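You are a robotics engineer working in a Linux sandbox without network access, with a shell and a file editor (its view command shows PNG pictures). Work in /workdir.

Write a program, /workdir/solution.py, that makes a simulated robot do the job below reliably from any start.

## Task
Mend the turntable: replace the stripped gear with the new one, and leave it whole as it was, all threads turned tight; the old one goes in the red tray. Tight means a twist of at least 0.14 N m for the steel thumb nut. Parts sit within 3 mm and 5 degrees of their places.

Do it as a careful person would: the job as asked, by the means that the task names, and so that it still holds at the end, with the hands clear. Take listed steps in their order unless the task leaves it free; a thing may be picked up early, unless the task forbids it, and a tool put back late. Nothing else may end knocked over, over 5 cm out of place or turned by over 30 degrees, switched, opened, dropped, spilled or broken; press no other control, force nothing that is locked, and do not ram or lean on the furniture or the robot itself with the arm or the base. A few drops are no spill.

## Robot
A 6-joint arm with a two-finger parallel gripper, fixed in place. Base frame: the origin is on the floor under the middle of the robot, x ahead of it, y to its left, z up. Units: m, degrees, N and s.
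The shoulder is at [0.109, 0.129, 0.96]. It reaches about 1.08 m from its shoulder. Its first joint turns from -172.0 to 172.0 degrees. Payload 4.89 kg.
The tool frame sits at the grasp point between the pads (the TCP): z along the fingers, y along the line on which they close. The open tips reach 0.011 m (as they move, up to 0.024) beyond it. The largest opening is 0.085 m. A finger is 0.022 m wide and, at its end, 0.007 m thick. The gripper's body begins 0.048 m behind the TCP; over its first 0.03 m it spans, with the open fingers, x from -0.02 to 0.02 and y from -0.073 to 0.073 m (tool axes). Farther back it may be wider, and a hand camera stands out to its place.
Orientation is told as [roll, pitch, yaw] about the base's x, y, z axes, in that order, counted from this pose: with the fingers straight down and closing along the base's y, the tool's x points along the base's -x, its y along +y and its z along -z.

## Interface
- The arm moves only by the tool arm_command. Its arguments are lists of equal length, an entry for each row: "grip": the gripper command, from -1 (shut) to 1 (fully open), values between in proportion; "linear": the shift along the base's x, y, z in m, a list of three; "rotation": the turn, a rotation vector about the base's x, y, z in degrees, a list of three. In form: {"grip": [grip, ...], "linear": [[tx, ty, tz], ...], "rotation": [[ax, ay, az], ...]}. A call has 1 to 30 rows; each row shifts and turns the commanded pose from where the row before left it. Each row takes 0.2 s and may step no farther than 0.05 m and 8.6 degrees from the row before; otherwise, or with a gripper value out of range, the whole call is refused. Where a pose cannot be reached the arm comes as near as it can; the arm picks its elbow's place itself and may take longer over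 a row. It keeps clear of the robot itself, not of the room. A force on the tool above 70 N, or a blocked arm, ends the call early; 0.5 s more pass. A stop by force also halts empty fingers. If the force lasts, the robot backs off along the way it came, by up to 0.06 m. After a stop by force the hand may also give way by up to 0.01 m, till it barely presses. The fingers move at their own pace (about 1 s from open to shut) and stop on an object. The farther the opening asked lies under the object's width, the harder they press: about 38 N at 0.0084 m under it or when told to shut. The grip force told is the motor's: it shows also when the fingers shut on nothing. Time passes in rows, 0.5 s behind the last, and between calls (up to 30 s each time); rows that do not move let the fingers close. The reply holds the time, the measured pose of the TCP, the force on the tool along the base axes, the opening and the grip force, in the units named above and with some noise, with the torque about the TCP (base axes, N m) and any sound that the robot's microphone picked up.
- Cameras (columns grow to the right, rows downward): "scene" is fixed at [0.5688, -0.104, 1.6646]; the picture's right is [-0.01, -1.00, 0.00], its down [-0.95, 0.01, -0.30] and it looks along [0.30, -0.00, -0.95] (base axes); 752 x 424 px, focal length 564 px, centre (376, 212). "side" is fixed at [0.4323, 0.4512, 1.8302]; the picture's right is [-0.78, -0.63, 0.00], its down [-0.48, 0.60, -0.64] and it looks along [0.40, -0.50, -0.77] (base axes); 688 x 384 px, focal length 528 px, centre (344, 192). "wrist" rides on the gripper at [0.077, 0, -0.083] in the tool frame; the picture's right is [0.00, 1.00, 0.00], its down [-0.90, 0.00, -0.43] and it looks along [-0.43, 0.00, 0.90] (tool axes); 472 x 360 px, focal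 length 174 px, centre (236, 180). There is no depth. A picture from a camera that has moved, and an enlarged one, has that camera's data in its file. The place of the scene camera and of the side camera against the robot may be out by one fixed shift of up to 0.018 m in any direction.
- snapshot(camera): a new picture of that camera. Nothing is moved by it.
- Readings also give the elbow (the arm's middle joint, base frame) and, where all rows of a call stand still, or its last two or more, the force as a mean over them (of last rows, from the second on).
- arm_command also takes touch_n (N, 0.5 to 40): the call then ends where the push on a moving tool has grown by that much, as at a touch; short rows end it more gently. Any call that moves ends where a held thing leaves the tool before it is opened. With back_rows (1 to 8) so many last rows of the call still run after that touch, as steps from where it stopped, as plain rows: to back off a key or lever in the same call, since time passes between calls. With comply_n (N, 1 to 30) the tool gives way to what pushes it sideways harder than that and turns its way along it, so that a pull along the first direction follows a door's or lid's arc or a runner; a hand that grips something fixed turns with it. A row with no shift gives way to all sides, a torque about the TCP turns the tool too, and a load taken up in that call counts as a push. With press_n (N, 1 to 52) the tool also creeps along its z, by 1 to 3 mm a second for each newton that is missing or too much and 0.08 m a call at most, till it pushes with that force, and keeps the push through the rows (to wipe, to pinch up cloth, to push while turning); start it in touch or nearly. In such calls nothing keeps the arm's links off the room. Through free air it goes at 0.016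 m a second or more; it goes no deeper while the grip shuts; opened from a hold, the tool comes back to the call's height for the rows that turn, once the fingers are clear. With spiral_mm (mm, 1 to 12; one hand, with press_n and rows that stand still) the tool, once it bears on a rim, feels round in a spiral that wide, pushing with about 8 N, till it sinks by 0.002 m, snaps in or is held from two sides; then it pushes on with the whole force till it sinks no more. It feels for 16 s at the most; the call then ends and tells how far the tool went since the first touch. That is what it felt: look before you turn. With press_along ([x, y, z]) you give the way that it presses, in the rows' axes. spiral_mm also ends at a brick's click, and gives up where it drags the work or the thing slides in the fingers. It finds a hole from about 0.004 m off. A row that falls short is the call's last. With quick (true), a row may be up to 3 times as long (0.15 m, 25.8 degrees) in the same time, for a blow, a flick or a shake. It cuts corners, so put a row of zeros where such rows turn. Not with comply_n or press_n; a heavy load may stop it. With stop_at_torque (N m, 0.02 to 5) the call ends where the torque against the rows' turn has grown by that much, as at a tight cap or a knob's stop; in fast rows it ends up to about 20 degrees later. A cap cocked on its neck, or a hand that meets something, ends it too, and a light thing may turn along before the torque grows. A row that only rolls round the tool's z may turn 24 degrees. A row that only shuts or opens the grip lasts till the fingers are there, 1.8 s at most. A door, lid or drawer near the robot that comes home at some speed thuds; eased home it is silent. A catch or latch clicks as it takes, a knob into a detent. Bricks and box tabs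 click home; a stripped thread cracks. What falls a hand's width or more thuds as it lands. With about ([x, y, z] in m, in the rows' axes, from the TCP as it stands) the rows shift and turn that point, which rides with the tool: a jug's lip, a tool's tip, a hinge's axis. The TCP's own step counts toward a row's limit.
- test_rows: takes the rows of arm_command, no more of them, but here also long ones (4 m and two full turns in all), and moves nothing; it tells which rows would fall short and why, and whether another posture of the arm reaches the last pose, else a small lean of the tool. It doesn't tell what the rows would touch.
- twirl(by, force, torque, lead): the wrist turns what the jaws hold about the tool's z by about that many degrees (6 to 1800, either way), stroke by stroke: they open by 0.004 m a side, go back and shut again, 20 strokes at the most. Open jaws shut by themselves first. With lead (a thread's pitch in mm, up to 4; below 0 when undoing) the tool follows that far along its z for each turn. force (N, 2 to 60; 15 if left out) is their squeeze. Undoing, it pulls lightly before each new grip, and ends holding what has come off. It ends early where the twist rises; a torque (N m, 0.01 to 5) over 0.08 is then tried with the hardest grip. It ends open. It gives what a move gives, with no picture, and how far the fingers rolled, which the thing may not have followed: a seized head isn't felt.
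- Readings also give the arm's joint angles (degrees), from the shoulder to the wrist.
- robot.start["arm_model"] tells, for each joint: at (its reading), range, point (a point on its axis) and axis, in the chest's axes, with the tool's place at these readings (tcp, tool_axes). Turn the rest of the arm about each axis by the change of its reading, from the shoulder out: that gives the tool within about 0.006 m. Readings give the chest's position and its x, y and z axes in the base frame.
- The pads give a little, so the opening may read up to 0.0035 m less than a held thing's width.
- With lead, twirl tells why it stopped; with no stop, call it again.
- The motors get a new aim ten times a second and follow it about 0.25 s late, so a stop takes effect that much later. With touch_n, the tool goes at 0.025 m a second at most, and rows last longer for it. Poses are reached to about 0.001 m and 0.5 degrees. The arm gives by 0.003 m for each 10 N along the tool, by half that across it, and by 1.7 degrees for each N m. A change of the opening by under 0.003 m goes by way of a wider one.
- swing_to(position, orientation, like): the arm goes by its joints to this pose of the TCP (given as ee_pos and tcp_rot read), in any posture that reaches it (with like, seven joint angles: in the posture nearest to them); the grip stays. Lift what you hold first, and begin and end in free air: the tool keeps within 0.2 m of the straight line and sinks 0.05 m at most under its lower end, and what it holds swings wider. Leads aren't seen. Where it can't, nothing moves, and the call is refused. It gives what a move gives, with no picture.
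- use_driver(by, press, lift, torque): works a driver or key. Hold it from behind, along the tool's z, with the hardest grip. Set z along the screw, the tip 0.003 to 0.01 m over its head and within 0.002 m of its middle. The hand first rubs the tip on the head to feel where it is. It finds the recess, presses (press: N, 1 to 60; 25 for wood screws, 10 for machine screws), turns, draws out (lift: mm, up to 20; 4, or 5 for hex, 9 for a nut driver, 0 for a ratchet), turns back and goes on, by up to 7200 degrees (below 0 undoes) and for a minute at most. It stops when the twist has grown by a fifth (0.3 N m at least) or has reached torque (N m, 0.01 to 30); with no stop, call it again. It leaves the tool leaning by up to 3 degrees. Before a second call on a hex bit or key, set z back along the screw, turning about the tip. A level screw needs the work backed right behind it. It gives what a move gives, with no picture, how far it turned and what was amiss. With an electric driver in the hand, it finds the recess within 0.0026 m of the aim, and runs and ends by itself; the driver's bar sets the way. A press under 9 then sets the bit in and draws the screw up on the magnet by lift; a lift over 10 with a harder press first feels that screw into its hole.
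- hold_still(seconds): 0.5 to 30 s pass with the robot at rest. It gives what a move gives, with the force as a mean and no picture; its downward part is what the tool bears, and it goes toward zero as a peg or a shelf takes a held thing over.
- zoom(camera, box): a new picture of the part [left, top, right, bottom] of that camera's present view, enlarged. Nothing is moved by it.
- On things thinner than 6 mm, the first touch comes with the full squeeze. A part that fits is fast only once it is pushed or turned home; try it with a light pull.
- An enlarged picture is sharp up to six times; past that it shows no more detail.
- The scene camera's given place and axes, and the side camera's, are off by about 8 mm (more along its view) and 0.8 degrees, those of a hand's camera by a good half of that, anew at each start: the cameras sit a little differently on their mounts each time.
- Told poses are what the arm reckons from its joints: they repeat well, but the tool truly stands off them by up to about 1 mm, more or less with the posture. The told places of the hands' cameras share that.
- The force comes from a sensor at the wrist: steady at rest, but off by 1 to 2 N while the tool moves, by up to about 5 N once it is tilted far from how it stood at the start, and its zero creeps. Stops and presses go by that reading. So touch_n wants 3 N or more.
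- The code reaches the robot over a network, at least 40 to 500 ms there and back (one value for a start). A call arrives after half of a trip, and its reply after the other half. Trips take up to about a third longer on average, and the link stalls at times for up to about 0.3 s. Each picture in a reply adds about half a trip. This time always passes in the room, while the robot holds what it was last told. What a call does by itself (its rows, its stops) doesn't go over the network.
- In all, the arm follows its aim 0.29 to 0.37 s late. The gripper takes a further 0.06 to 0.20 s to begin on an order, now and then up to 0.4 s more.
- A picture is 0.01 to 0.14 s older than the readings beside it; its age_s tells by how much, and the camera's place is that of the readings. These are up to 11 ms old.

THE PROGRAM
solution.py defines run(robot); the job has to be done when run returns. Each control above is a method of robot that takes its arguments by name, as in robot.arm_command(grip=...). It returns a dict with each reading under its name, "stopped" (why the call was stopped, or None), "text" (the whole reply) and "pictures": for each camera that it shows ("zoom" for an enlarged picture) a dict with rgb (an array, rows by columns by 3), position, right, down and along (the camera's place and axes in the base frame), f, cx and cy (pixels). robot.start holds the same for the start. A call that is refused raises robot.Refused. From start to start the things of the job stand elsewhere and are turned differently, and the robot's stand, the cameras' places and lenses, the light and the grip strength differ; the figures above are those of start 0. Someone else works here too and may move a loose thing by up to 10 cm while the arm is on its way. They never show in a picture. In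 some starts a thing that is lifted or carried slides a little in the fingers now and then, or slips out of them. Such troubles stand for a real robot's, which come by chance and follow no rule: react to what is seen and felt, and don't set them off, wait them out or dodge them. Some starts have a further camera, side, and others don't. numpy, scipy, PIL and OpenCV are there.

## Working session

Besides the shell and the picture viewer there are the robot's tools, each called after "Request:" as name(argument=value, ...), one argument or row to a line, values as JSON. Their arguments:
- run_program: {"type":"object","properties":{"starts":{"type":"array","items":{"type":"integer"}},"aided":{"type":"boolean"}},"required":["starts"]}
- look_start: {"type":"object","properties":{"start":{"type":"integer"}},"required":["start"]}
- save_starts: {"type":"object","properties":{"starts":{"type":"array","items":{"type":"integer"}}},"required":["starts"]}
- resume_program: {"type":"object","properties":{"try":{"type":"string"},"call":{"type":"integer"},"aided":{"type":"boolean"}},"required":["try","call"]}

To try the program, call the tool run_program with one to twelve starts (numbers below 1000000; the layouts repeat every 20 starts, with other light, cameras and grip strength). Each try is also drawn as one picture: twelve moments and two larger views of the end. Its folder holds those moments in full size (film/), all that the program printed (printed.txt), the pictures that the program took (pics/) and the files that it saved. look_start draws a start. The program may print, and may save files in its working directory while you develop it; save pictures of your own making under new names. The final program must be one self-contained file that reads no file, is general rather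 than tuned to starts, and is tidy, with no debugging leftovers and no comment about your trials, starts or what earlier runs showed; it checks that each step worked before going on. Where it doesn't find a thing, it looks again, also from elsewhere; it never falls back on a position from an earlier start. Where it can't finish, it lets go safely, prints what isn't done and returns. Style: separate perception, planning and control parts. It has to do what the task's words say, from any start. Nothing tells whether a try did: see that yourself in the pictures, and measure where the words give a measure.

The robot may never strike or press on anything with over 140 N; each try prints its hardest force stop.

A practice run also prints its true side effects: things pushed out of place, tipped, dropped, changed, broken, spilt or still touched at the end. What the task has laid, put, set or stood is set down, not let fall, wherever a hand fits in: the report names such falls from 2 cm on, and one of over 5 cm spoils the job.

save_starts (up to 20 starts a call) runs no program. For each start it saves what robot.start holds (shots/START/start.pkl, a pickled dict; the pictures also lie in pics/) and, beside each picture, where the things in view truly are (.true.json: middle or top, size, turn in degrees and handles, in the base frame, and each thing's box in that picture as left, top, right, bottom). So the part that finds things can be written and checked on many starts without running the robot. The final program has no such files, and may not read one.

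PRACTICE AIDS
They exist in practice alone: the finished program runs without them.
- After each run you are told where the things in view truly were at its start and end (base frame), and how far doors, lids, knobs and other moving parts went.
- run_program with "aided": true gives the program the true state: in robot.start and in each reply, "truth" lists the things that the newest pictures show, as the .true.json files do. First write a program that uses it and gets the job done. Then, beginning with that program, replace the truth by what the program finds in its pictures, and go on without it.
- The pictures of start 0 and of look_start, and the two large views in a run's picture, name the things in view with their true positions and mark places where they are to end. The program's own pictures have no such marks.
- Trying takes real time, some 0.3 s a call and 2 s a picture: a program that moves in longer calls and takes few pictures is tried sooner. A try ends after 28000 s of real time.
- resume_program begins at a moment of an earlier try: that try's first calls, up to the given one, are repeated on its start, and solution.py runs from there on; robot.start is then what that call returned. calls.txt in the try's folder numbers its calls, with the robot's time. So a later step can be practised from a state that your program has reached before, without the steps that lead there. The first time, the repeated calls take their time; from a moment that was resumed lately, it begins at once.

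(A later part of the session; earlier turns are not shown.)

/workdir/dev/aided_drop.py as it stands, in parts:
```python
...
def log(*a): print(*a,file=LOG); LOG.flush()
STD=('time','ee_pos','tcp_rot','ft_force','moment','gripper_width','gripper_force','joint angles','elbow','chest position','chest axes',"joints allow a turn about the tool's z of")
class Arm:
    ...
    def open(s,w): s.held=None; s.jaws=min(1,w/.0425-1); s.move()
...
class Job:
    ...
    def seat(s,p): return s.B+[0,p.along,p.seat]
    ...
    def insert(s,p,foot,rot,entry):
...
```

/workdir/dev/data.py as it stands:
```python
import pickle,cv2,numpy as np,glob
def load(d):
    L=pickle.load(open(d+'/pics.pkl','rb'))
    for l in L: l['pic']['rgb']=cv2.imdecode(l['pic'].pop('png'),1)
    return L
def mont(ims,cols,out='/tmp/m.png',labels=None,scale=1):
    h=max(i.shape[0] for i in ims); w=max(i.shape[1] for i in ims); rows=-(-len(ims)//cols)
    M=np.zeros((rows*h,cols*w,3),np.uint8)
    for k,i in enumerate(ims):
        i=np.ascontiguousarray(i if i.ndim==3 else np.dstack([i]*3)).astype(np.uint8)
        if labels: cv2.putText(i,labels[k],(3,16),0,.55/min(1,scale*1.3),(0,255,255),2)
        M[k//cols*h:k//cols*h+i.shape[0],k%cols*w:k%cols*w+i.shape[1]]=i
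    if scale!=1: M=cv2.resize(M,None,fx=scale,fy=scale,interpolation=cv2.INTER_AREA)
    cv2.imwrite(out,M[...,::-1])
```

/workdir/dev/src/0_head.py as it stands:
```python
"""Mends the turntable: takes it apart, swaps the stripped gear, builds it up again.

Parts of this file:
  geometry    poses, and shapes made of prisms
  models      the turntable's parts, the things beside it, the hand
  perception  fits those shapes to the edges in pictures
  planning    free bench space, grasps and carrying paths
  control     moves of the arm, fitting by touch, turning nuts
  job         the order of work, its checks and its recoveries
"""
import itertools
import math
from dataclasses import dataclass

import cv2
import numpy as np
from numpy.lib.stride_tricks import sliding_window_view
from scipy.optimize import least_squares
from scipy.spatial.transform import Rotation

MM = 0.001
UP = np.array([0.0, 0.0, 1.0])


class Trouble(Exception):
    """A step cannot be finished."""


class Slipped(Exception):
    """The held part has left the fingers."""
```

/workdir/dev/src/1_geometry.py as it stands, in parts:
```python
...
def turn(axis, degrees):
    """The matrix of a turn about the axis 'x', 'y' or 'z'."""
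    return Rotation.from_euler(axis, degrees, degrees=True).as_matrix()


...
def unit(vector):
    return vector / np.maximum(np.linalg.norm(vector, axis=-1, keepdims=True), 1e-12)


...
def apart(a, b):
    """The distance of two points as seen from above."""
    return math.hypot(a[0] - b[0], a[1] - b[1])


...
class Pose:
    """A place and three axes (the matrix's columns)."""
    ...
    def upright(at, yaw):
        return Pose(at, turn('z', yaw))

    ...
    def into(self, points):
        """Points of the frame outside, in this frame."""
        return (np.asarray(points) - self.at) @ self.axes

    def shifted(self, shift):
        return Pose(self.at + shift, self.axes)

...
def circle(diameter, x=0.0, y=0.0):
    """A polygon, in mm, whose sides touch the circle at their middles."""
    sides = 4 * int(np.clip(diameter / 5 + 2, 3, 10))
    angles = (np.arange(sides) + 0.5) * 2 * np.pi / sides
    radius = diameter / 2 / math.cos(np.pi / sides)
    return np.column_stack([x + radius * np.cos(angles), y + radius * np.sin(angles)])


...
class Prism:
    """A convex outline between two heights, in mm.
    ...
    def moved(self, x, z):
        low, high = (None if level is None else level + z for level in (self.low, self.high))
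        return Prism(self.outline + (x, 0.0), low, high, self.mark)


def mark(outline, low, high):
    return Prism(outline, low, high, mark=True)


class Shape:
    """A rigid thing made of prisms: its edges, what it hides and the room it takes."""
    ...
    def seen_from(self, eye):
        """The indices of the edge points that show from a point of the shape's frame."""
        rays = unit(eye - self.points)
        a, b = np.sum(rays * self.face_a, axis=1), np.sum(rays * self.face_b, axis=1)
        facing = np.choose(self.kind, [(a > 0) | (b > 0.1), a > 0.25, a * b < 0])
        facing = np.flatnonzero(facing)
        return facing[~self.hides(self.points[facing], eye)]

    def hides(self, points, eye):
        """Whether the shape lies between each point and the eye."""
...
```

View /tmp/m.png

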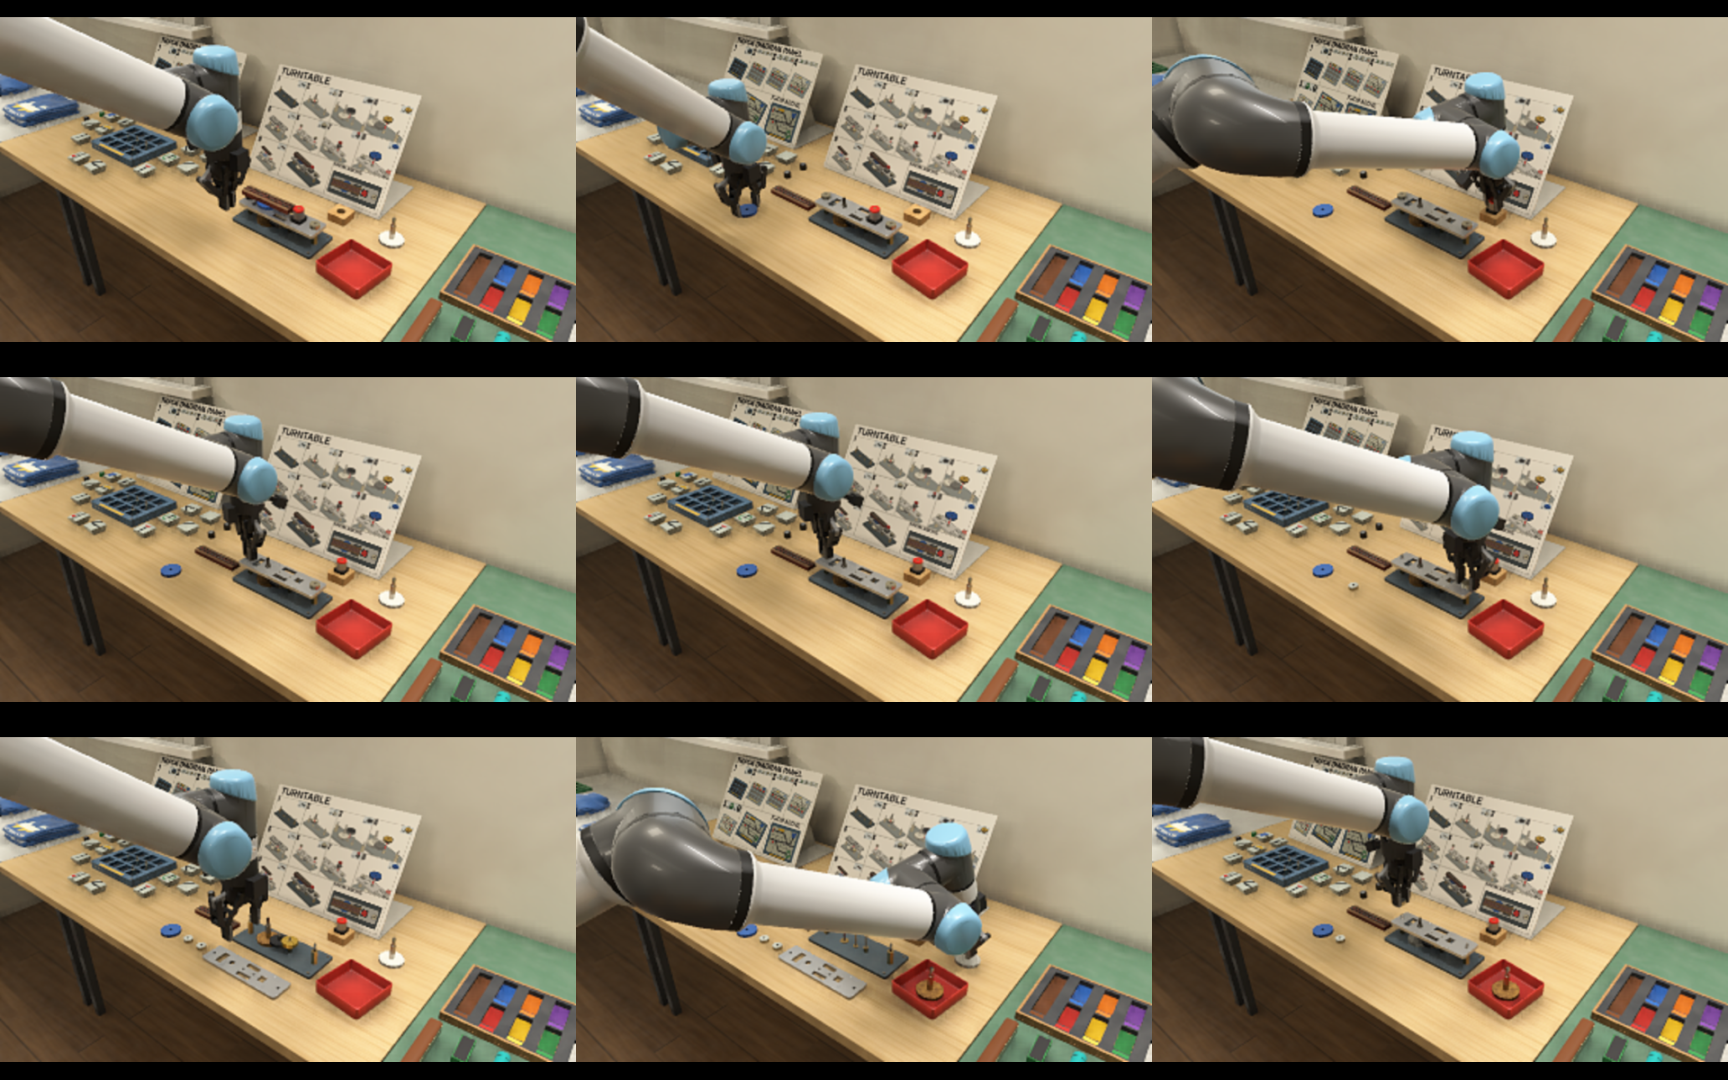

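```bash
cd /workdir && cat > dev/src/2_models.py <<'EOF'

# ---------------------------------------------------------------- models
# Outlines are in mm. A thing's origin lies under its middle; the base's x points to the deck's end.

def rounds(*tiers):
    """Discs on one axis, each given as (diameter, low, high)."""
    return [Prism(circle(diameter), low, high) for diameter, low, high in tiers]


def corners(x, y):
    return itertools.product((-x, x), (-y, y))


@dataclass(frozen=True, eq=False)
class Thing:
    name: str
    shape: Shape
    period: float = 0.0         # the turn about its z after which it looks the same; 0 if it is round
    blur: float = 0.6 * MM      # detail finer than this (teeth, knurls) is not in the shape


@dataclass(frozen=True, eq=False)
class Part(Thing):
    seat: Pose = None           # its place on the base
    entry: float = 0.0          # how far over the seat it is clear of pins and sockets
    width: float = 0.0          # across the band where it is gripped
    band: tuple = (0.0, 0.0)    # the heights over its foot between which it is gripped
    tilts: tuple = (0,)         # how it may lie after a fall
    two_sided: bool = False     # the same either way up


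def make_part(name, prisms, along, level, entry, width, band, **more):
    return Part(name, Shape(*prisms), seat=Pose(np.array([along, 0, level]) * MM), entry=entry * MM,
                width=width * MM, band=(band[0] * MM, band[1] * MM), **more)


SHAFT, STUD, BLACK_PIN, BRASS_PIN, SOCKET = 37.4, 92.5, 3.4, -25.6, -49.6
TEETH = 1.0 * MM
THREAD_LENGTH, THREAD_PITCH = 6 * MM, 1 * MM

DECK = make_part('deck', [Prism(box(136, 30, corner=3), 0, 13), mark(circle(8), 0, 13),
                          mark(box(134, 17), None, 13)],
                 SHAFT, 64, entry=11, width=30, band=(0, 13), period=180, tilts=(0, 15, 180))
DISC = make_part('index disc', rounds((48.5, 0, 8)) + [mark(circle(8.4), 0, 8)],
                 SHAFT, 56, entry=19, width=49, band=(0, 8), blur=TEETH, tilts=(0, 18, 90), two_sided=True)
MOTOR = make_part('motor', rounds((11, 0, 8), (24, 27, 50)) + [
    Prism(box(16, 16), 11, 19), Prism(box(28, 28, corner=3), 19, 27), mark(circle(6), None, 50)],
    SOCKET, 31, entry=20, width=24, band=(28, 50), period=90, tilts=(0, 35, 75, 95, 115, 180))
NUTS = [make_part(name, rounds((21.5, 0, 11)) + [mark(circle(6.4), 0, 11)],
                  along, 50, entry=12, width=22, band=(0, 11), blur=0.8 * MM, tilts=(0, 25, 90), two_sided=True)
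        for name, along in (('thumb nut at the deck', STUD), ('thumb nut at the motor', -STUD))]
PLATE = make_part('bearing plate', [Prism(box(211, 56, corner=5), 0, 8)] + [mark(outline, 0, 8) for outline in (
    circle(6.5, STUD + 0.5), circle(6.5, 0.5 - STUD), circle(5.5, BLACK_PIN + 0.5), circle(5.5, BRASS_PIN + 0.5),
    circle(12.5, SHAFT + 0.5), box(16.5, 16.5, SOCKET + 0.5), box(35, 12, -10.5, 16), box(35, 12, -10.5, -16),
    box(16, 34, 67))],
    -0.5, 42, entry=33, width=56, band=(0, 8), period=360, tilts=(0, 12, 24, 180))
BRASS_GEAR = make_part('brass gear', rounds((13.5, 0, 9), (33.5, 9, 17.5), (11, 17.5, 19)) + [mark(circle(5), 0, 19)],
                       BRASS_PIN, 21, entry=28, width=35, band=(9, 17.5), blur=TEETH, tilts=(0, 20, 40, 90, 160, 180))
BLACK_GEAR = make_part('black gear', rounds((15, 0, 9), (41.5, 9, 17), (11, 17, 28)) + [mark(circle(5), 0, 28)],
                       BLACK_PIN, 12, entry=37, width=43, band=(9, 17), blur=TEETH, tilts=(0, 18, 33, 90, 145, 180))
OLD_GEAR, NEW_GEAR = (
    make_part(name, rounds((51.5, 0, 8), (12, 8, 44), (8, 44, 61)),
              SHAFT, 12, entry=22, width=12, band=(15, 44), blur=TEETH, tilts=(0, 14, 28, 90, 112))
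    for name in ('stripped gear', 'new gear'))

TAKING_APART = [DECK, DISC, MOTOR, *NUTS, PLATE, BRASS_GEAR, BLACK_GEAR, OLD_GEAR]
BUILDING_UP = [NEW_GEAR, BLACK_GEAR, BRASS_GEAR, PLATE, *NUTS, MOTOR, DISC, DECK]

BASE = Thing('base', Shape(
    Prism(box(226, 90, corner=5), 0, 10),
    *[mark(circle(6, x, y), None, 10.5) for x, y in corners(105, 37)],
    *[Prism(circle(diameter, x), low, high) for x, diameter, low, high in (
        (STUD, 13, 10, 42), (-STUD, 13, 10, 42), (STUD, 5.5, 42, 61), (-STUD, 5.5, 42, 61),
        (BLACK_PIN, 4, 10, 48), (BRASS_PIN, 4, 10, 48), (BRASS_PIN, 9, 10, 21), (SHAFT, 4, 10, 32))]), period=360)
REST = Thing('motor rest', Shape(Prism(box(48, 48, corner=4), 0, 21), mark(circle(20), None, 21)), period=90)
TRAY = Thing('red tray', Shape(
    Prism(box(104, 104, corner=6), 0, 4),
    *[Prism(box(*size, x, y), 4, 30) for size, x, y in (
        ((4, 102), 53, 0), ((4, 102), -53, 0), ((102, 4), 0, 53), ((102, 4), 0, -53))], spacing=5), period=90)
MOTOR_IN_REST, TRAY_FLOOR = 2 * MM, 4 * MM
MOTOR_CAP = Thing('motor cap', Shape(*rounds((24, -4, 0)), mark(circle(6), None, 0), spacing=1))


def assembly(parts):
    """The base with these parts on their seats, as one thing."""
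    prisms = [prism.moved(*part.seat.at[[0, 2]] / MM) for part in parts for prism in part.shape.prisms]
    return Thing('turntable', Shape(*BASE.shape.prisms, *prisms), period=360)


FINGERS_DOWN = np.diag([-1.0, 1.0, -1.0])
FULL_OPENING = 85 * MM
PAD_HALF = 11 * MM
CAMERA_MOUNT = Pose((0.077, 0, -0.083), turn('y', -25.5) @ turn('z', 90))


def tip_reach(width):
    """How far the finger tips reach beyond the TCP at this opening."""
    return math.sqrt(0.0575 ** 2 - (width / 2 - 0.0055) ** 2) - 0.0326


def hand(width):
    """The gripper with its camera, in the tool frame."""
    return _hand(round(width / MM))


@functools.lru_cache(maxsize=None)
def _hand(width):
    half, tip = width / 2, tip_reach(width * MM) / MM
    links = ((22, half, half + 7.5, tip - 38, tip), (20, half + 7, half + 15, tip - 50, tip - 14),
             (38, half + 4, half + 30, -60, tip - 38))
    fingers = [Prism(box(wide, outer - inner, 0, side * (inner + outer) / 2), low, high)
               for side in (-1, 1) for wide, inner, outer, low, high in links]
    return Shape(*fingers, Prism(box(40, 146), -78, -60), Prism(box(40, 60), -78, -48),
                 Prism(circle(84), -200, -78), spacing=7)


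CAMERA_BODY = CAMERA_MOUNT.out(Shape(Prism(box(50, 50), -30, 4), spacing=10).points)
EOF
cat > dev/src/3_perception.py <<'EOF'

# ---------------------------------------------------------------- perception

FAINT_CONTRAST = 0.08
DIRECTIONS = 8

# How far a fit may shift (m) along and turn (rad) about x, y and z.
ON_A_LEVEL = np.array([0.02, 0.02, 0.0, 0.0, 0.0, 0.2])
UPRIGHT = np.array([0.02, 0.02, 0.02, 0.0, 0.0, 0.2])
ANY_WAY = np.array([0.02, 0.02, 0.02, 0.2, 0.2, 0.2])


class View:
    """A picture with its camera; 'screens' are the (shape, pose) pairs that may hide things in it."""

    def __init__(self, picture, camera=None, screens=()):
        self.rgb, self.f = picture['rgb'], picture['f']
        self.centre = np.array([picture['cx'], picture['cy']]) - 0.5
        self.camera = camera or told_camera(picture)
        self.screens = list(screens)
        self._slopes, self._nearness = {}, {}

    def project(self, points):
        local = self.camera.into(points)
        return self.centre + self.f * local[..., :2] / np.maximum(local[..., 2:], 1e-3)

    def frames(self, pixels, border=2):
        return np.all((pixels > border) & (pixels < np.array(self.rgb.shape[1::-1]) - 1 - border), axis=-1)

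    def pixel_size(self, point):
        return max(self.camera.into(point)[2], 0.02) / self.f

    def sigma(self, length, point):
        """A length at that point in pixels, in coarse steps so that results can be shared."""
        return 2 ** (round(2 * math.log2(max(length / self.pixel_size(point), 0.7))) / 2)

    def slopes(self, sigma):
        """The structure tensor (xx, xy, yy) of the log colours, scaled to the contrast of a step."""
        if sigma not in self._slopes:
            shades = cv2.GaussianBlur(np.log(self.rgb.astype(np.float32) + 20), (0, 0), sigma)
            shades = 2 * shades - shades.mean(axis=2, keepdims=True)
            scale = math.sqrt(2 * np.pi * (sigma ** 2 + 0.8)) / 8
            x, y = (cv2.Sobel(shades, cv2.CV_32F, dx, 1 - dx, scale=scale) for dx in (1, 0))
            self._slopes[sigma] = np.dstack([(a * b).mean(axis=2) for a, b in ((x, x), (x, y), (y, y))])
        return self._slopes[sigma]

    def nearness(self, sigma, spread):
        """For each direction and pixel: how much more like such an edge it is nearby than all around."""
        if (sigma, spread) not in self._nearness:
            disc = cv2.getStructuringElement(cv2.MORPH_ELLIPSE, (2 * int(spread / 2) + 1,) * 2)
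            maps = []
            for angle in np.arange(DIRECTIONS) * np.pi / DIRECTIONS:
                _, quality = edge_quality(self.slopes(sigma), math.cos(angle), math.sin(angle))
                near = cv2.GaussianBlur(cv2.dilate(quality, disc), (0, 0), spread / 2)
                maps.append(near - cv2.blur(near, (int(12 * spread),) * 2))
            self._nearness[sigma, spread] = np.array(maps)
        return self._nearness[sigma, spread]

    def trace(self, shape, pose, screens=()):
        """The shape's edge points that show here: their places, their pixels, and normals in the picture."""
        chosen = shape.seen_from(pose.into(self.camera.at))
        chosen = chosen[self.frames(self.project(pose.out(shape.points[chosen])))]
        for screen, place in [*self.screens, *screens]:
            chosen = chosen[~screen.hides(place.into(pose.out(shape.points[chosen])), place.into(self.camera.at))]
        points = pose.out(shape.points[chosen])
        pixels = self.project(points)
        along = self.project(points + shape.steps[chosen] @ pose.axes.T) - pixels
        long_enough = np.linalg.norm(along, axis=1) * self.pixel_size(pose.at) > 0.35 * np.linalg.norm(
            shape.steps[chosen], axis=1)
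        normals = unit(along)[:, ::-1] * (1, -1)
        return points[long_enough], pixels[long_enough], normals[long_enough]

    def match(self, thing, pose, screens, reach):
        """The edges in the picture that lie across from the thing's own, within reach."""
        points, pixels, normals = self.trace(thing.shape, pose, screens)
        middle = pose.out(thing.shape.middle)
        local = self.camera.into(points)
        sizes = local[:, 2:] / self.f
        across = np.column_stack([normals, -np.sum(normals * local[:, :2], axis=1) / local[:, 2]]) @ self.camera.axes.T
        count = math.ceil(reach / self.pixel_size(middle)) + 2
        offsets = np.arange(-count, count + 1)
        line = (pixels[:, None] + offsets[:, None] * normals[:, None]).astype(np.float32)
        slopes = self.slopes(self.sigma(thing.blur, middle))
        slopes = cv2.remap(slopes, line, None, cv2.INTER_LINEAR) if len(line) else np.zeros((0, len(offsets), 3))
        strength, quality = edge_quality(slopes, normals[:, :1], normals[:, 1:])
        before, here, after = strength[:, :-2], strength[:, 1:-1], strength[:, 2:]
        peak = (here > before) & (here >= after)
        fine = np.where(peak, (after - before) / np.maximum(4 * here - 2 * before - 2 * after, 1e-12), 0.0)
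        return Matches(np.hstack([across, np.cross(points - middle, across)]),
                       (offsets[1:-1] + fine) * sizes, quality[:, 1:-1] * peak, sizes)


def told_camera(picture):
    return Pose(picture['position'], np.column_stack([picture[key] for key in ('right', 'down', 'along')]))


def edge_quality(slopes, x, y):
    """The contrast across the normal (x, y), and from 0 to 1 how surely an edge with that normal is there."""
    xx, xy, yy = slopes[..., 0], slopes[..., 1], slopes[..., 2]
    across = np.maximum(x * x * xx + 2 * x * y * xy + y * y * yy, 0)
    total = xx + yy + 1e-9
    return np.sqrt(across), (across / total) ** 3 * across / (across + FAINT_CONTRAST ** 2)


@dataclass
class Matches:
    """For each edge point: how it moves with the pose, and the offsets and qualities of edges near it."""
    rates: np.ndarray
    offsets: np.ndarray
    qualities: np.ndarray
    pixel_sizes: np.ndarray

    def likeness(self, step, spread):
        spread = np.maximum(spread, 0.6 * self.pixel_sizes)
        miss = self.offsets - (self.rates @ step)[:, None]
        return self.qualities * np.exp(-0.5 * (miss / spread) ** 2)


@dataclass
class Sighting:
    pose: Pose
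    share: float    # of the edges that should show, how many do
    count: int      # how many edge points should show, in a view

    @property
    def evidence(self):
        return (self.share - 0.25) * math.sqrt(self.count)


def judge(thing, pose, views, screens=()):
    """How well the pictures bear out that the thing is at this pose."""
    matches = [view.match(thing, pose, screens, 2 * MM) for view in views]
    likeness = np.concatenate([match.likeness(np.zeros(6), 0.7 * MM).max(axis=1) for match in matches])
    return Sighting(pose, likeness.sum() / (len(likeness) + 1), len(likeness) // len(views))


def fit(thing, pose, views, screens=(), slack=ANY_WAY, reach=4 * MM):
    """Draws the pose on to the edges within reach."""
    stiffness = np.diag(1 / np.maximum(slack, 1e-7) ** 2)
    for spread in np.geomspace(reach / 2, 0.5 * MM, 5):
        matches = [view.match(thing, pose, screens, 3 * spread) for view in views]
        step = np.zeros(6)
        for _ in range(5):
            left, right = stiffness * (8 * spread) ** 2, np.zeros(6)
            for match in matches:
                pull = match.likeness(step, spread) * match.qualities
                pull /= pull.sum(axis=1, keepdims=True) + 0.15
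                left = left + (match.rates.T * pull.sum(axis=1)) @ match.rates
                right = right + match.rates.T @ np.sum(pull * match.offsets, axis=1)
            step = np.linalg.solve(left, right)
        middle = pose.out(thing.shape.middle) + step[:3]
        axes = Rotation.from_rotvec(step[3:]).as_matrix() @ pose.axes
        pose = Pose(middle - axes @ thing.shape.middle, axes)
    return judge(thing, pose, views, screens)


def propose(thing, guesses, half_side, views, step, screens=()):
    """Slides each guessed pose over a level square; gives the best place in each, with its score."""
    ticks = np.arange(-half_side, half_side + step / 2, step)
    shifts = np.array([(x, y, 0.0) for x in ticks for y in ticks])
    proposals = []
    for guess in guesses:
        middle = guess.out(thing.shape.middle)
        score, weight = np.zeros(len(shifts)), 0
        for view in views:
            points, _, normals = view.trace(thing.shape, guess, screens)
            every = max(1, round(len(points) / 70))
            points, normals = points[::every], normals[::every]
            maps = view.nearness(view.sigma(thing.blur, middle), view.sigma(step, middle))
            way = np.rint(np.arctan2(normals[:, 1], normals[:, 0]) / np.pi * DIRECTIONS).astype(int) % DIRECTIONS
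            x, y = np.moveaxis(np.rint(view.project(points + shifts[:, None])).astype(int), -1, 0)
            score += every * maps[way, y.clip(0, maps.shape[1] - 1), x.clip(0, maps.shape[2] - 1)].sum(axis=1)
            weight += every * len(points)
        proposals.append((score.max() / math.sqrt(weight + 20), guess.shifted(shifts[score.argmax()])))
    return sorted(proposals, key=lambda proposal: -proposal[0])
EOF
sed -i 's/^import itertools/import functools\nimport itertools/' dev/src/0_head.py
cat > dev/lib.py <<'EOF'
import sys,glob,pickle,time; sys.path.insert(0,'/workdir/dev')
from data import load,mont
for _f in sorted(glob.glob('/workdir/dev/src/*.py')): exec(compile(open(_f).read(),_f,'exec'))
np.set_printoptions(precision=2,suppress=True,linewidth=190)
NAME={'deck':(DECK,'turntable deck'),'disc':(DISC,'blue index disc'),'motor':(MOTOR,'turntable motor'),'nutA':(NUTS[0],'steel thumb nut'),'nutB':(NUTS[1],'steel thumb nut'),
 'plate':(PLATE,'aluminium bearing plate'),'brass':(BRASS_GEAR,'brass step gear'),'black':(BLACK_GEAR,'black step gear'),'old':(OLD_GEAR,'stripped gear'),'new':(NEW_GEAR,'new gear'),
 'base':(BASE,'turntable base'),'rest':(REST,'wooden motor rest'),'tray':(TRAY,'red tray')}
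def tool_of(l):
    c=told_camera(l['pic']); return Pose(l['pos'],c.axes@CAMERA_MOUNT.axes.T)
def truth(l,key,near=None):
    th,n=NAME[key]; c=[t for t in l['truth'] if t['name']==n and 'centre' in t]
    if not c: return None,None
    if near is None: near=l['centre'] if l['centre'] is not None else l['pos']
    t=min(c,key=lambda t:apart(t['centre'],near))
    return Pose.upright(np.r_[t['centre'][:2],t['centre'][2]-t['size'][2]/2],t['yaw']+180),t
def view_of(l,mount): 
    T=tool_of(l); return View(l['pic'],T@mount,[(hand(l['w']),T)])
def draw(view,items,scale=2,screens=()):
    im=cv2.resize(view.rgb,None,fx=scale,fy=scale,interpolation=cv2.INTER_CUBIC)
    for shape,pose,col in items:
        _,px,n=view.trace(shape,pose,screens)
        for p,m in zip((px+.5)*scale-.5,n):
            t=np.array([-m[1],m[0]])*2.5; cv2.line(im,tuple(np.rint((p-t)*8).astype(int)),tuple(np.rint((p+t)*8).astype(int)),col,1,cv2.LINE_AA,3)
    return im
def cal(L,z=.821):
    C=[l for l in L if l['tag']=='calib']; mount=CAMERA_MOUNT
    X=np.r_[C[0]['centre'][:2],z]; q=np.r_[np.zeros(6),X]
    def M(q): return CAMERA_MOUNT@Pose(q[:3],Rotation.from_rotvec(q[3:6]).as_matrix())
    for half in (.012,.002):
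        obs=[]
        for l in C:
            v=view_of(l,mount); g=propose(MOTOR_CAP,[Pose(q[6:])],half,[v],.001)[0][1]; s=fit(MOTOR_CAP,g,[v],slack=ON_A_LEVEL,reach=.002)
            obs.append((l,v.project(s.pose.at),v.pixel_size(s.pose.at),s.share))
        def res(q): return np.concatenate([(view_of(l,M(q)).project(q[6:])-uv)*sc*1e4 for l,uv,sc,_ in obs]+[q[:3]/.005,q[3:6]/.008,[(q[8]-z)/.0001]])
        r=least_squares(res,q,x_scale=1e-3,loss='soft_l1',f_scale=2); q=r.x; mount=M(q)
    return mount,q,np.sqrt(np.mean(r.fun[:-7]**2))/10,[o[3] for o in obs]
EOF
cat > /tmp/t1.py <<'EOF'
exec(open('/workdir/dev/lib.py').read())
M={}
for d in sorted(glob.glob('runs/013_*')+glob.glob('runs/011_*')+glob.glob('runs/014_*')):
    L=load(d)
    if not any(l['tag']=='calib' for l in L): print(d,'no calib'); continue
    t=time.time(); m,q,rms,sh=cal(L); T,_=truth(L[0],'base'); M[d]=(m.at,m.axes,q[6:])
    print(d,q[:3]*1e3,np.degrees(q[3:6]),'dot',(q[6:]-T.out([SOCKET*MM,0,.081]))*1e3,round(rms,3),np.array(sh),round(time.time()-t,1))
pickle.dump(M,open('/tmp/mounts.pkl','wb'))
EOF
python3 /tmp/t1.py
```

```text
runs/011_start20 [ 0.39  4.35 -0.14] [ 0.15  0.05 -0.14] dot [-0.24 -0.53  0.5 ] 0.081 [0.78 0.76 0.84 0.74 0.79 0.78 0.74] 1.0
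runs/011_start31 [ 1.51  4.72 -7.08] [0.35 0.35 0.45] dot [-0.17 -0.39  0.5 ] 0.141 [0.77 0.7  0.8  0.69 0.77 0.74 0.65] 1.1
runs/013_start21 [ 4.07  4.48 -0.32] [ 0.43 -0.26 -0.11] dot [ 0.2  -0.18  0.5 ] 0.196 [0.79 0.77 0.82 0.76 0.8  0.79 0.72] 0.9
runs/013_start23 [ 1.7  -4.39 -1.25] [-0.05 -0.12  0.33] dot [ 0.17 -0.14  0.5 ] 0.171 [0.79 0.78 0.82 0.76 0.78 0.78 0.72] 0.9
runs/013_start24 [ 2.2  -0.68  4.65] [ 0.13 -0.56 -0.51] dot [-0.38 -1.8   0.5 ] 0.159 [0.77 0.76 0.82 0.76 0.78 0.78 0.73] 0.9
runs/013_start25 [-0.79 -3.64  0.93] [ 0.46 -0.48  0.1 ] dot [0.33 0.27 0.5 ] 0.095 [0.78 0.78 0.84 0.76 0.8  0.79 0.77] 0.9
runs/013_start26 [-0.23  3.38 -3.2 ] [ 0.4  -0.16  0.21] dot [-0.17 -0.46  0.5 ] 0.167 [0.79 0.73 0.83 0.73 0.79 0.77 0.73] 1.1
runs/013_start27 [ 1.29  4.36 -7.4 ] [-0.01  0.18 -0.7 ] dot [-0.39  0.17  0.5 ] 0.137 [0.76 0.68 0.79 0.69 0.77 0.72 0.67] 0.9
runs/013_start28 [-3.59 -3.37 -3.65] [-0.01 -0.01  0.19] dot [ 0.06 -1.21  0.5 ] 0.122 [0.79 0.76 0.81 0.72 0.78 0.78 0.73] 0.9
runs/013_start34 [-1.61 -1.8   6.96] [-0.03  0.03  0.68] dot [-0.04  0.31  0.5 ] 0.16 [0.78 0.78 0.83 0.76 0.79 0.78 0.74] 1.0
runs/013_start36 [ 1.13 -0.8  -1.3 ] [ 0.2  -0.09  0.12] dot [-0.2  -0.41  0.5 ] 0.082 [0.79 0.76 0.83 0.72 0.8  0.78 0.74] 0.8
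runs/013_start38 [5.07 2.99 3.5 ] [0.03 0.33 0.  ] dot [ 0.17 -0.1   0.5 ] 0.094 [0.77 0.78 0.79 0.76 0.79 0.77 0.69] 0.9
runs/013_start40 [ 0.44 -1.49 -2.22] [0.53 0.46 0.65] dot [ 0.18 -0.53  0.5 ] 0.122 [0.79 0.77 0.82 0.74 0.78 0.78 0.72] 1.1
runs/013_start42 [-4.28 -3.08 -5.85] [-0.09 -0.07  0.53] dot [-0.01 -0.62  0.5 ] 0.134 [0.78 0.75 0.81 0.71 0.78 0.75 0.71] 0.8
runs/014_start41 [-0.3   3.26  9.74] [0.05 0.28 0.17] dot [ 0.02 -0.41  0.5 ] 0.141 [0.76 0.8  0.84 0.76 0.78 0.77 0.72] 1.0
runs/014_start43 [ 5.15  3.02 10.43] [ 0.27 -0.24  0.2 ] dot [-0.1  -0.63  0.5 ] 0.056 [0.78 0.78 0.83 0.76 0.79 0.78 0.75] 1.0
runs/014_start44 [0.78 1.74 0.47] [0.08 0.18 0.07] dot [ 0.16 -0.45  0.5 ] 0.079 [0.78 0.78 0.82 0.74 0.8  0.76 0.72] 0.8
runs/014_start45 [ 1.98 -1.    6.65] [0.81 0.64 0.08] dot [ 0.61 -0.23  0.5 ] 0.11 [0.78 0.78 0.83 0.74 0.78 0.79 0.75] 1.0
runs/014_start46 [ 3.85 -1.56 -2.34] [-0.31  0.2  -0.02] dot [ 0.68 -0.62  0.5 ] 0.08 [0.78 0.78 0.81 0.72 0.76 0.79 0.71] 1.0
runs/014_start49 [-2.66  2.87 -6.43] [ 0.11 -0.21  0.67] dot [ 0.29 -0.95  0.5 ] 0.156 [0.76 0.73 0.79 0.69 0.78 0.74 0.71] 0.9
runs/014_start50 [-1.26  2.22  0.76] [ 0.4   0.16 -0.09] dot [ 0.26 -0.38  0.5 ] 0.16 [0.77 0.78 0.82 0.76 0.79 0.79 0.74] 1.0
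runs/014_start51 [ 3.7  -0.25  2.93] [-0.07  0.31  0.1 ] dot [-0.35  0.02  0.5 ] 0.054 [0.78 0.78 0.82 0.78 0.8  0.79 0.74] 0.8
runs/014_start52 [ 0.67 -0.84  9.08] [ 0.27 -0.    0.32] dot [ 0.41 -0.47  0.5 ] 0.205 [0.77 0.78 0.82 0.77 0.77 0.8  0.75] 0.9
runs/014_start55 [1.32 0.96 4.85] [ 0.23 -0.01  0.17] dot [-0.39  0.26  0.5 ] 0.094 [0.78 0.78 0.81 0.77 0.8  0.79 0.75] 0.9
```

```bash
cd /workdir && cat >> dev/lib.py <<'EOF'
def mount_of(d):
    m=pickle.load(open('/tmp/mounts.pkl','rb'))[d]; return Pose(m[0],m[1])
EOF
cat > /tmp/t2.py <<'EOF'
exec(open('/workdir/dev/lib.py').read())
d='runs/013_start40'; L=load(d); m=mount_of(d)
ims=[]
for i in map(int,sys.argv[1:]):
    l=L[i]; v=view_of(l,m); key=l['tag'].split()[-1]; key='base' if l['tag'].startswith('seated') else key
    P,t=truth(l,key); th=NAME[key][0]
    s=fit(th,P,[v],slack=ON_A_LEVEL); print(l['tag'],(s.pose.at-P.at)*1e3,round(s.share,2),s.count,l['w'])
    hv=View(l['pic'],v.camera); im=draw(v,[(th.shape,s.pose,(0,255,0))],1.9)
    hv.rgb=im; hv.f*=1.9; hv.centre=(hv.centre+.5)*1.9-.5
    ims.append(draw(hv,[(hand(l['w']),tool_of(l),(255,0,255))],1))
mont(ims,2)
EOF
python3 /tmp/t2.py 10 14 19 23
```

```text
around deck [-0.08  0.66 -0.  ] 0.82 118 0.0443
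around disc [-0.05 -0.32  0.  ] 0.63 71 0.0632
around motor [ 0.89 -0.63 -0.  ] 0.78 116 0.0381
held nutA [ 0.01 -0.65 -0.  ] 0.63 54 0.0216
```

View /tmp/m.png

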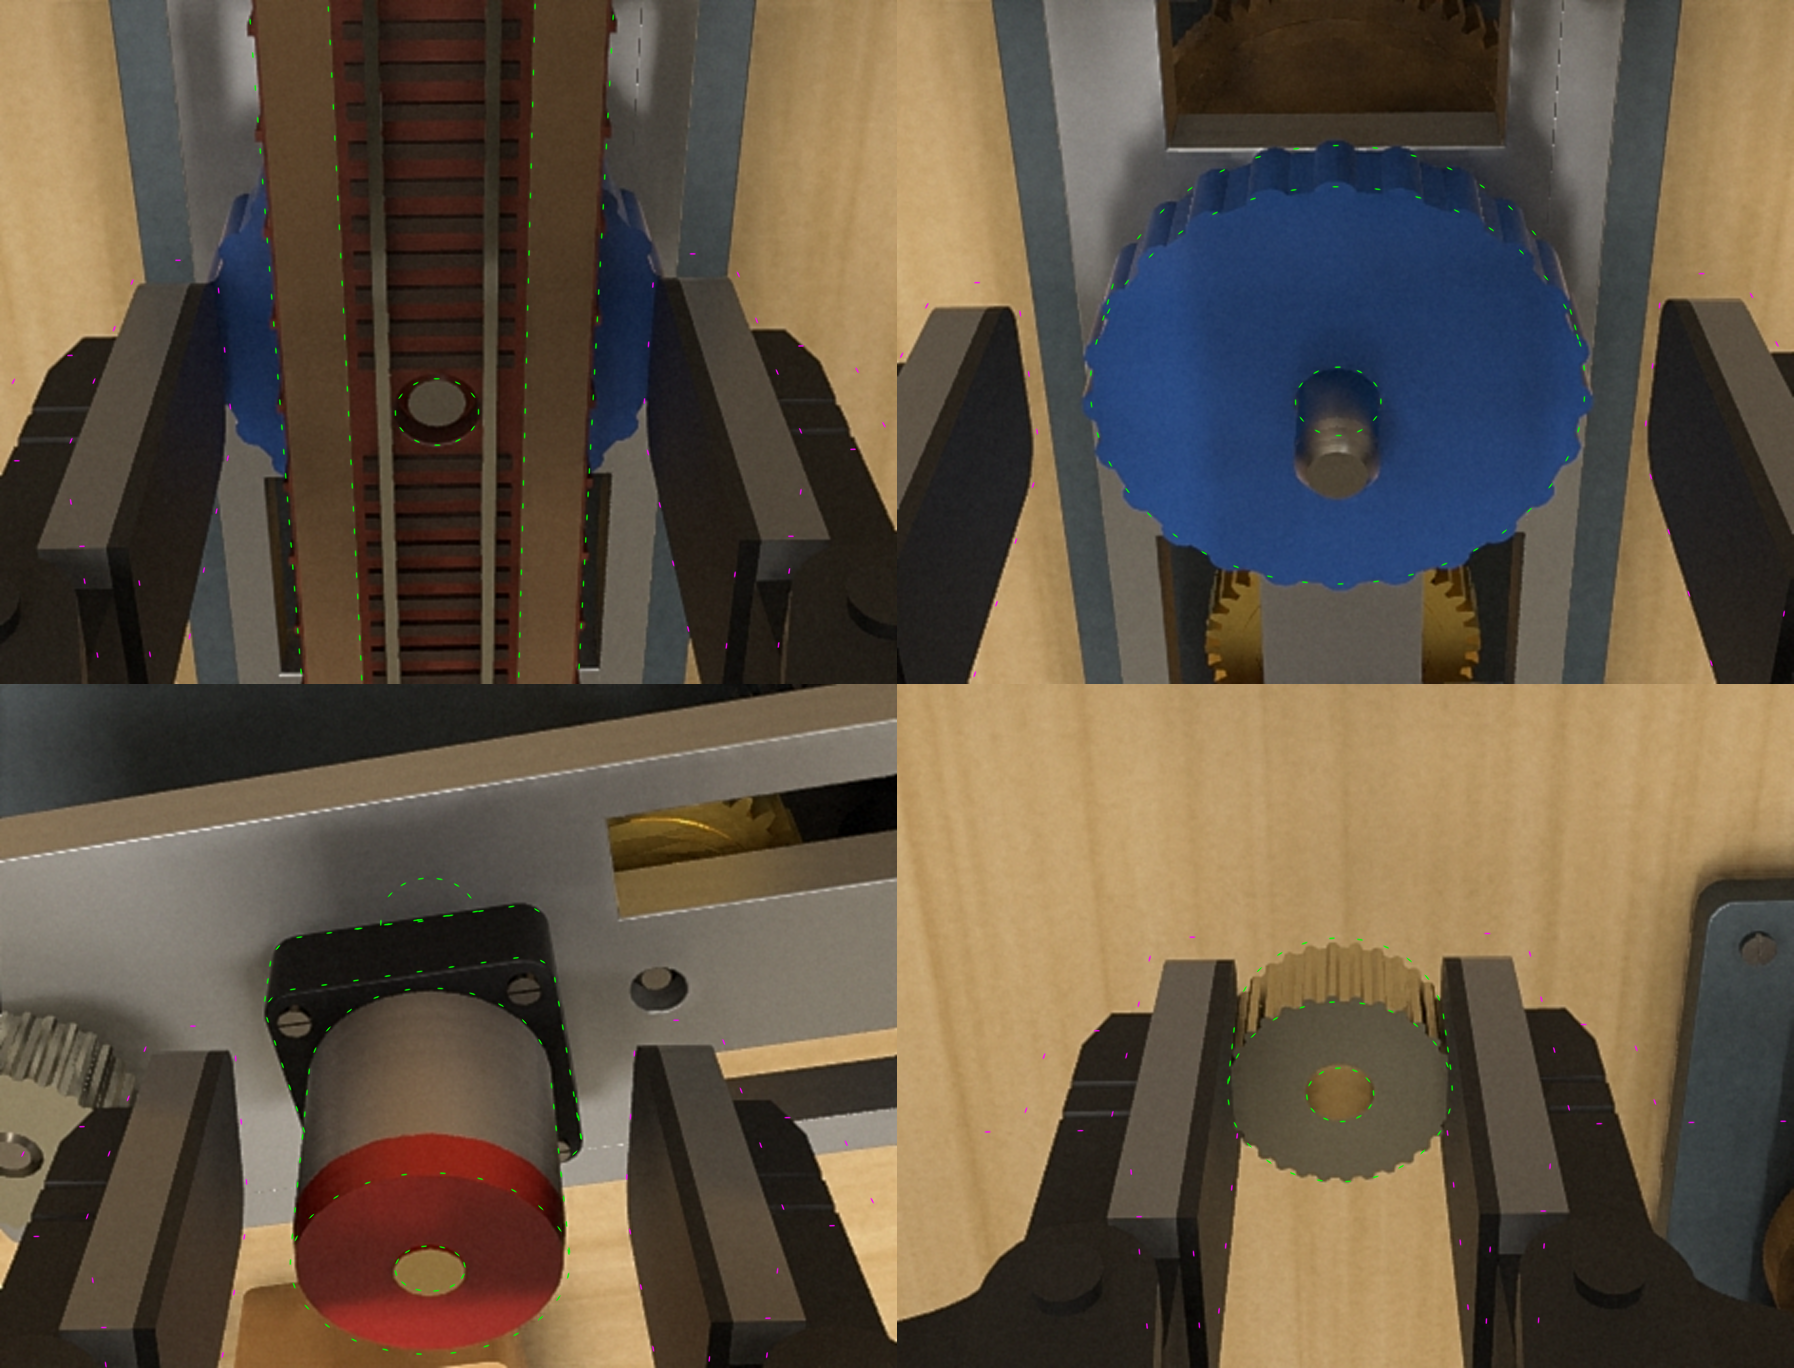

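```bash
cd /workdir && python3 /tmp/t2.py 29 31 35 39 47 49 && cp /tmp/m.png /tmp/m2.png && python3 /tmp/t2.py 17 40 41 12
```

```text
around plate [-0.15 -0.27 -0.  ] 0.86 152 0.0707
parked plate [ 0.37  0.06 -0.  ] 0.9 322 0.0707
parked brass [-0.06 -0.49  0.  ] 0.39 86 0.0489
parked black [0.45 0.62 0.  ] 0.4 102 0.0575
around new [-1.87  0.16  0.  ] 0.46 109 0.0259
seated new [ 0.41 -0.09 -0.  ] 0.57 594 0.0248
rest [ 0.16 -0.01  0.  ] 0.75 114 0.0632
tray [-0.16 -0.11  0.  ] 0.46 253 0.0575
base [ 0.44 -0.25 -0.  ] 0.61 351 0.0257
parked deck [ 0.74  1.57 -0.  ] 0.58 224 0.0443
```

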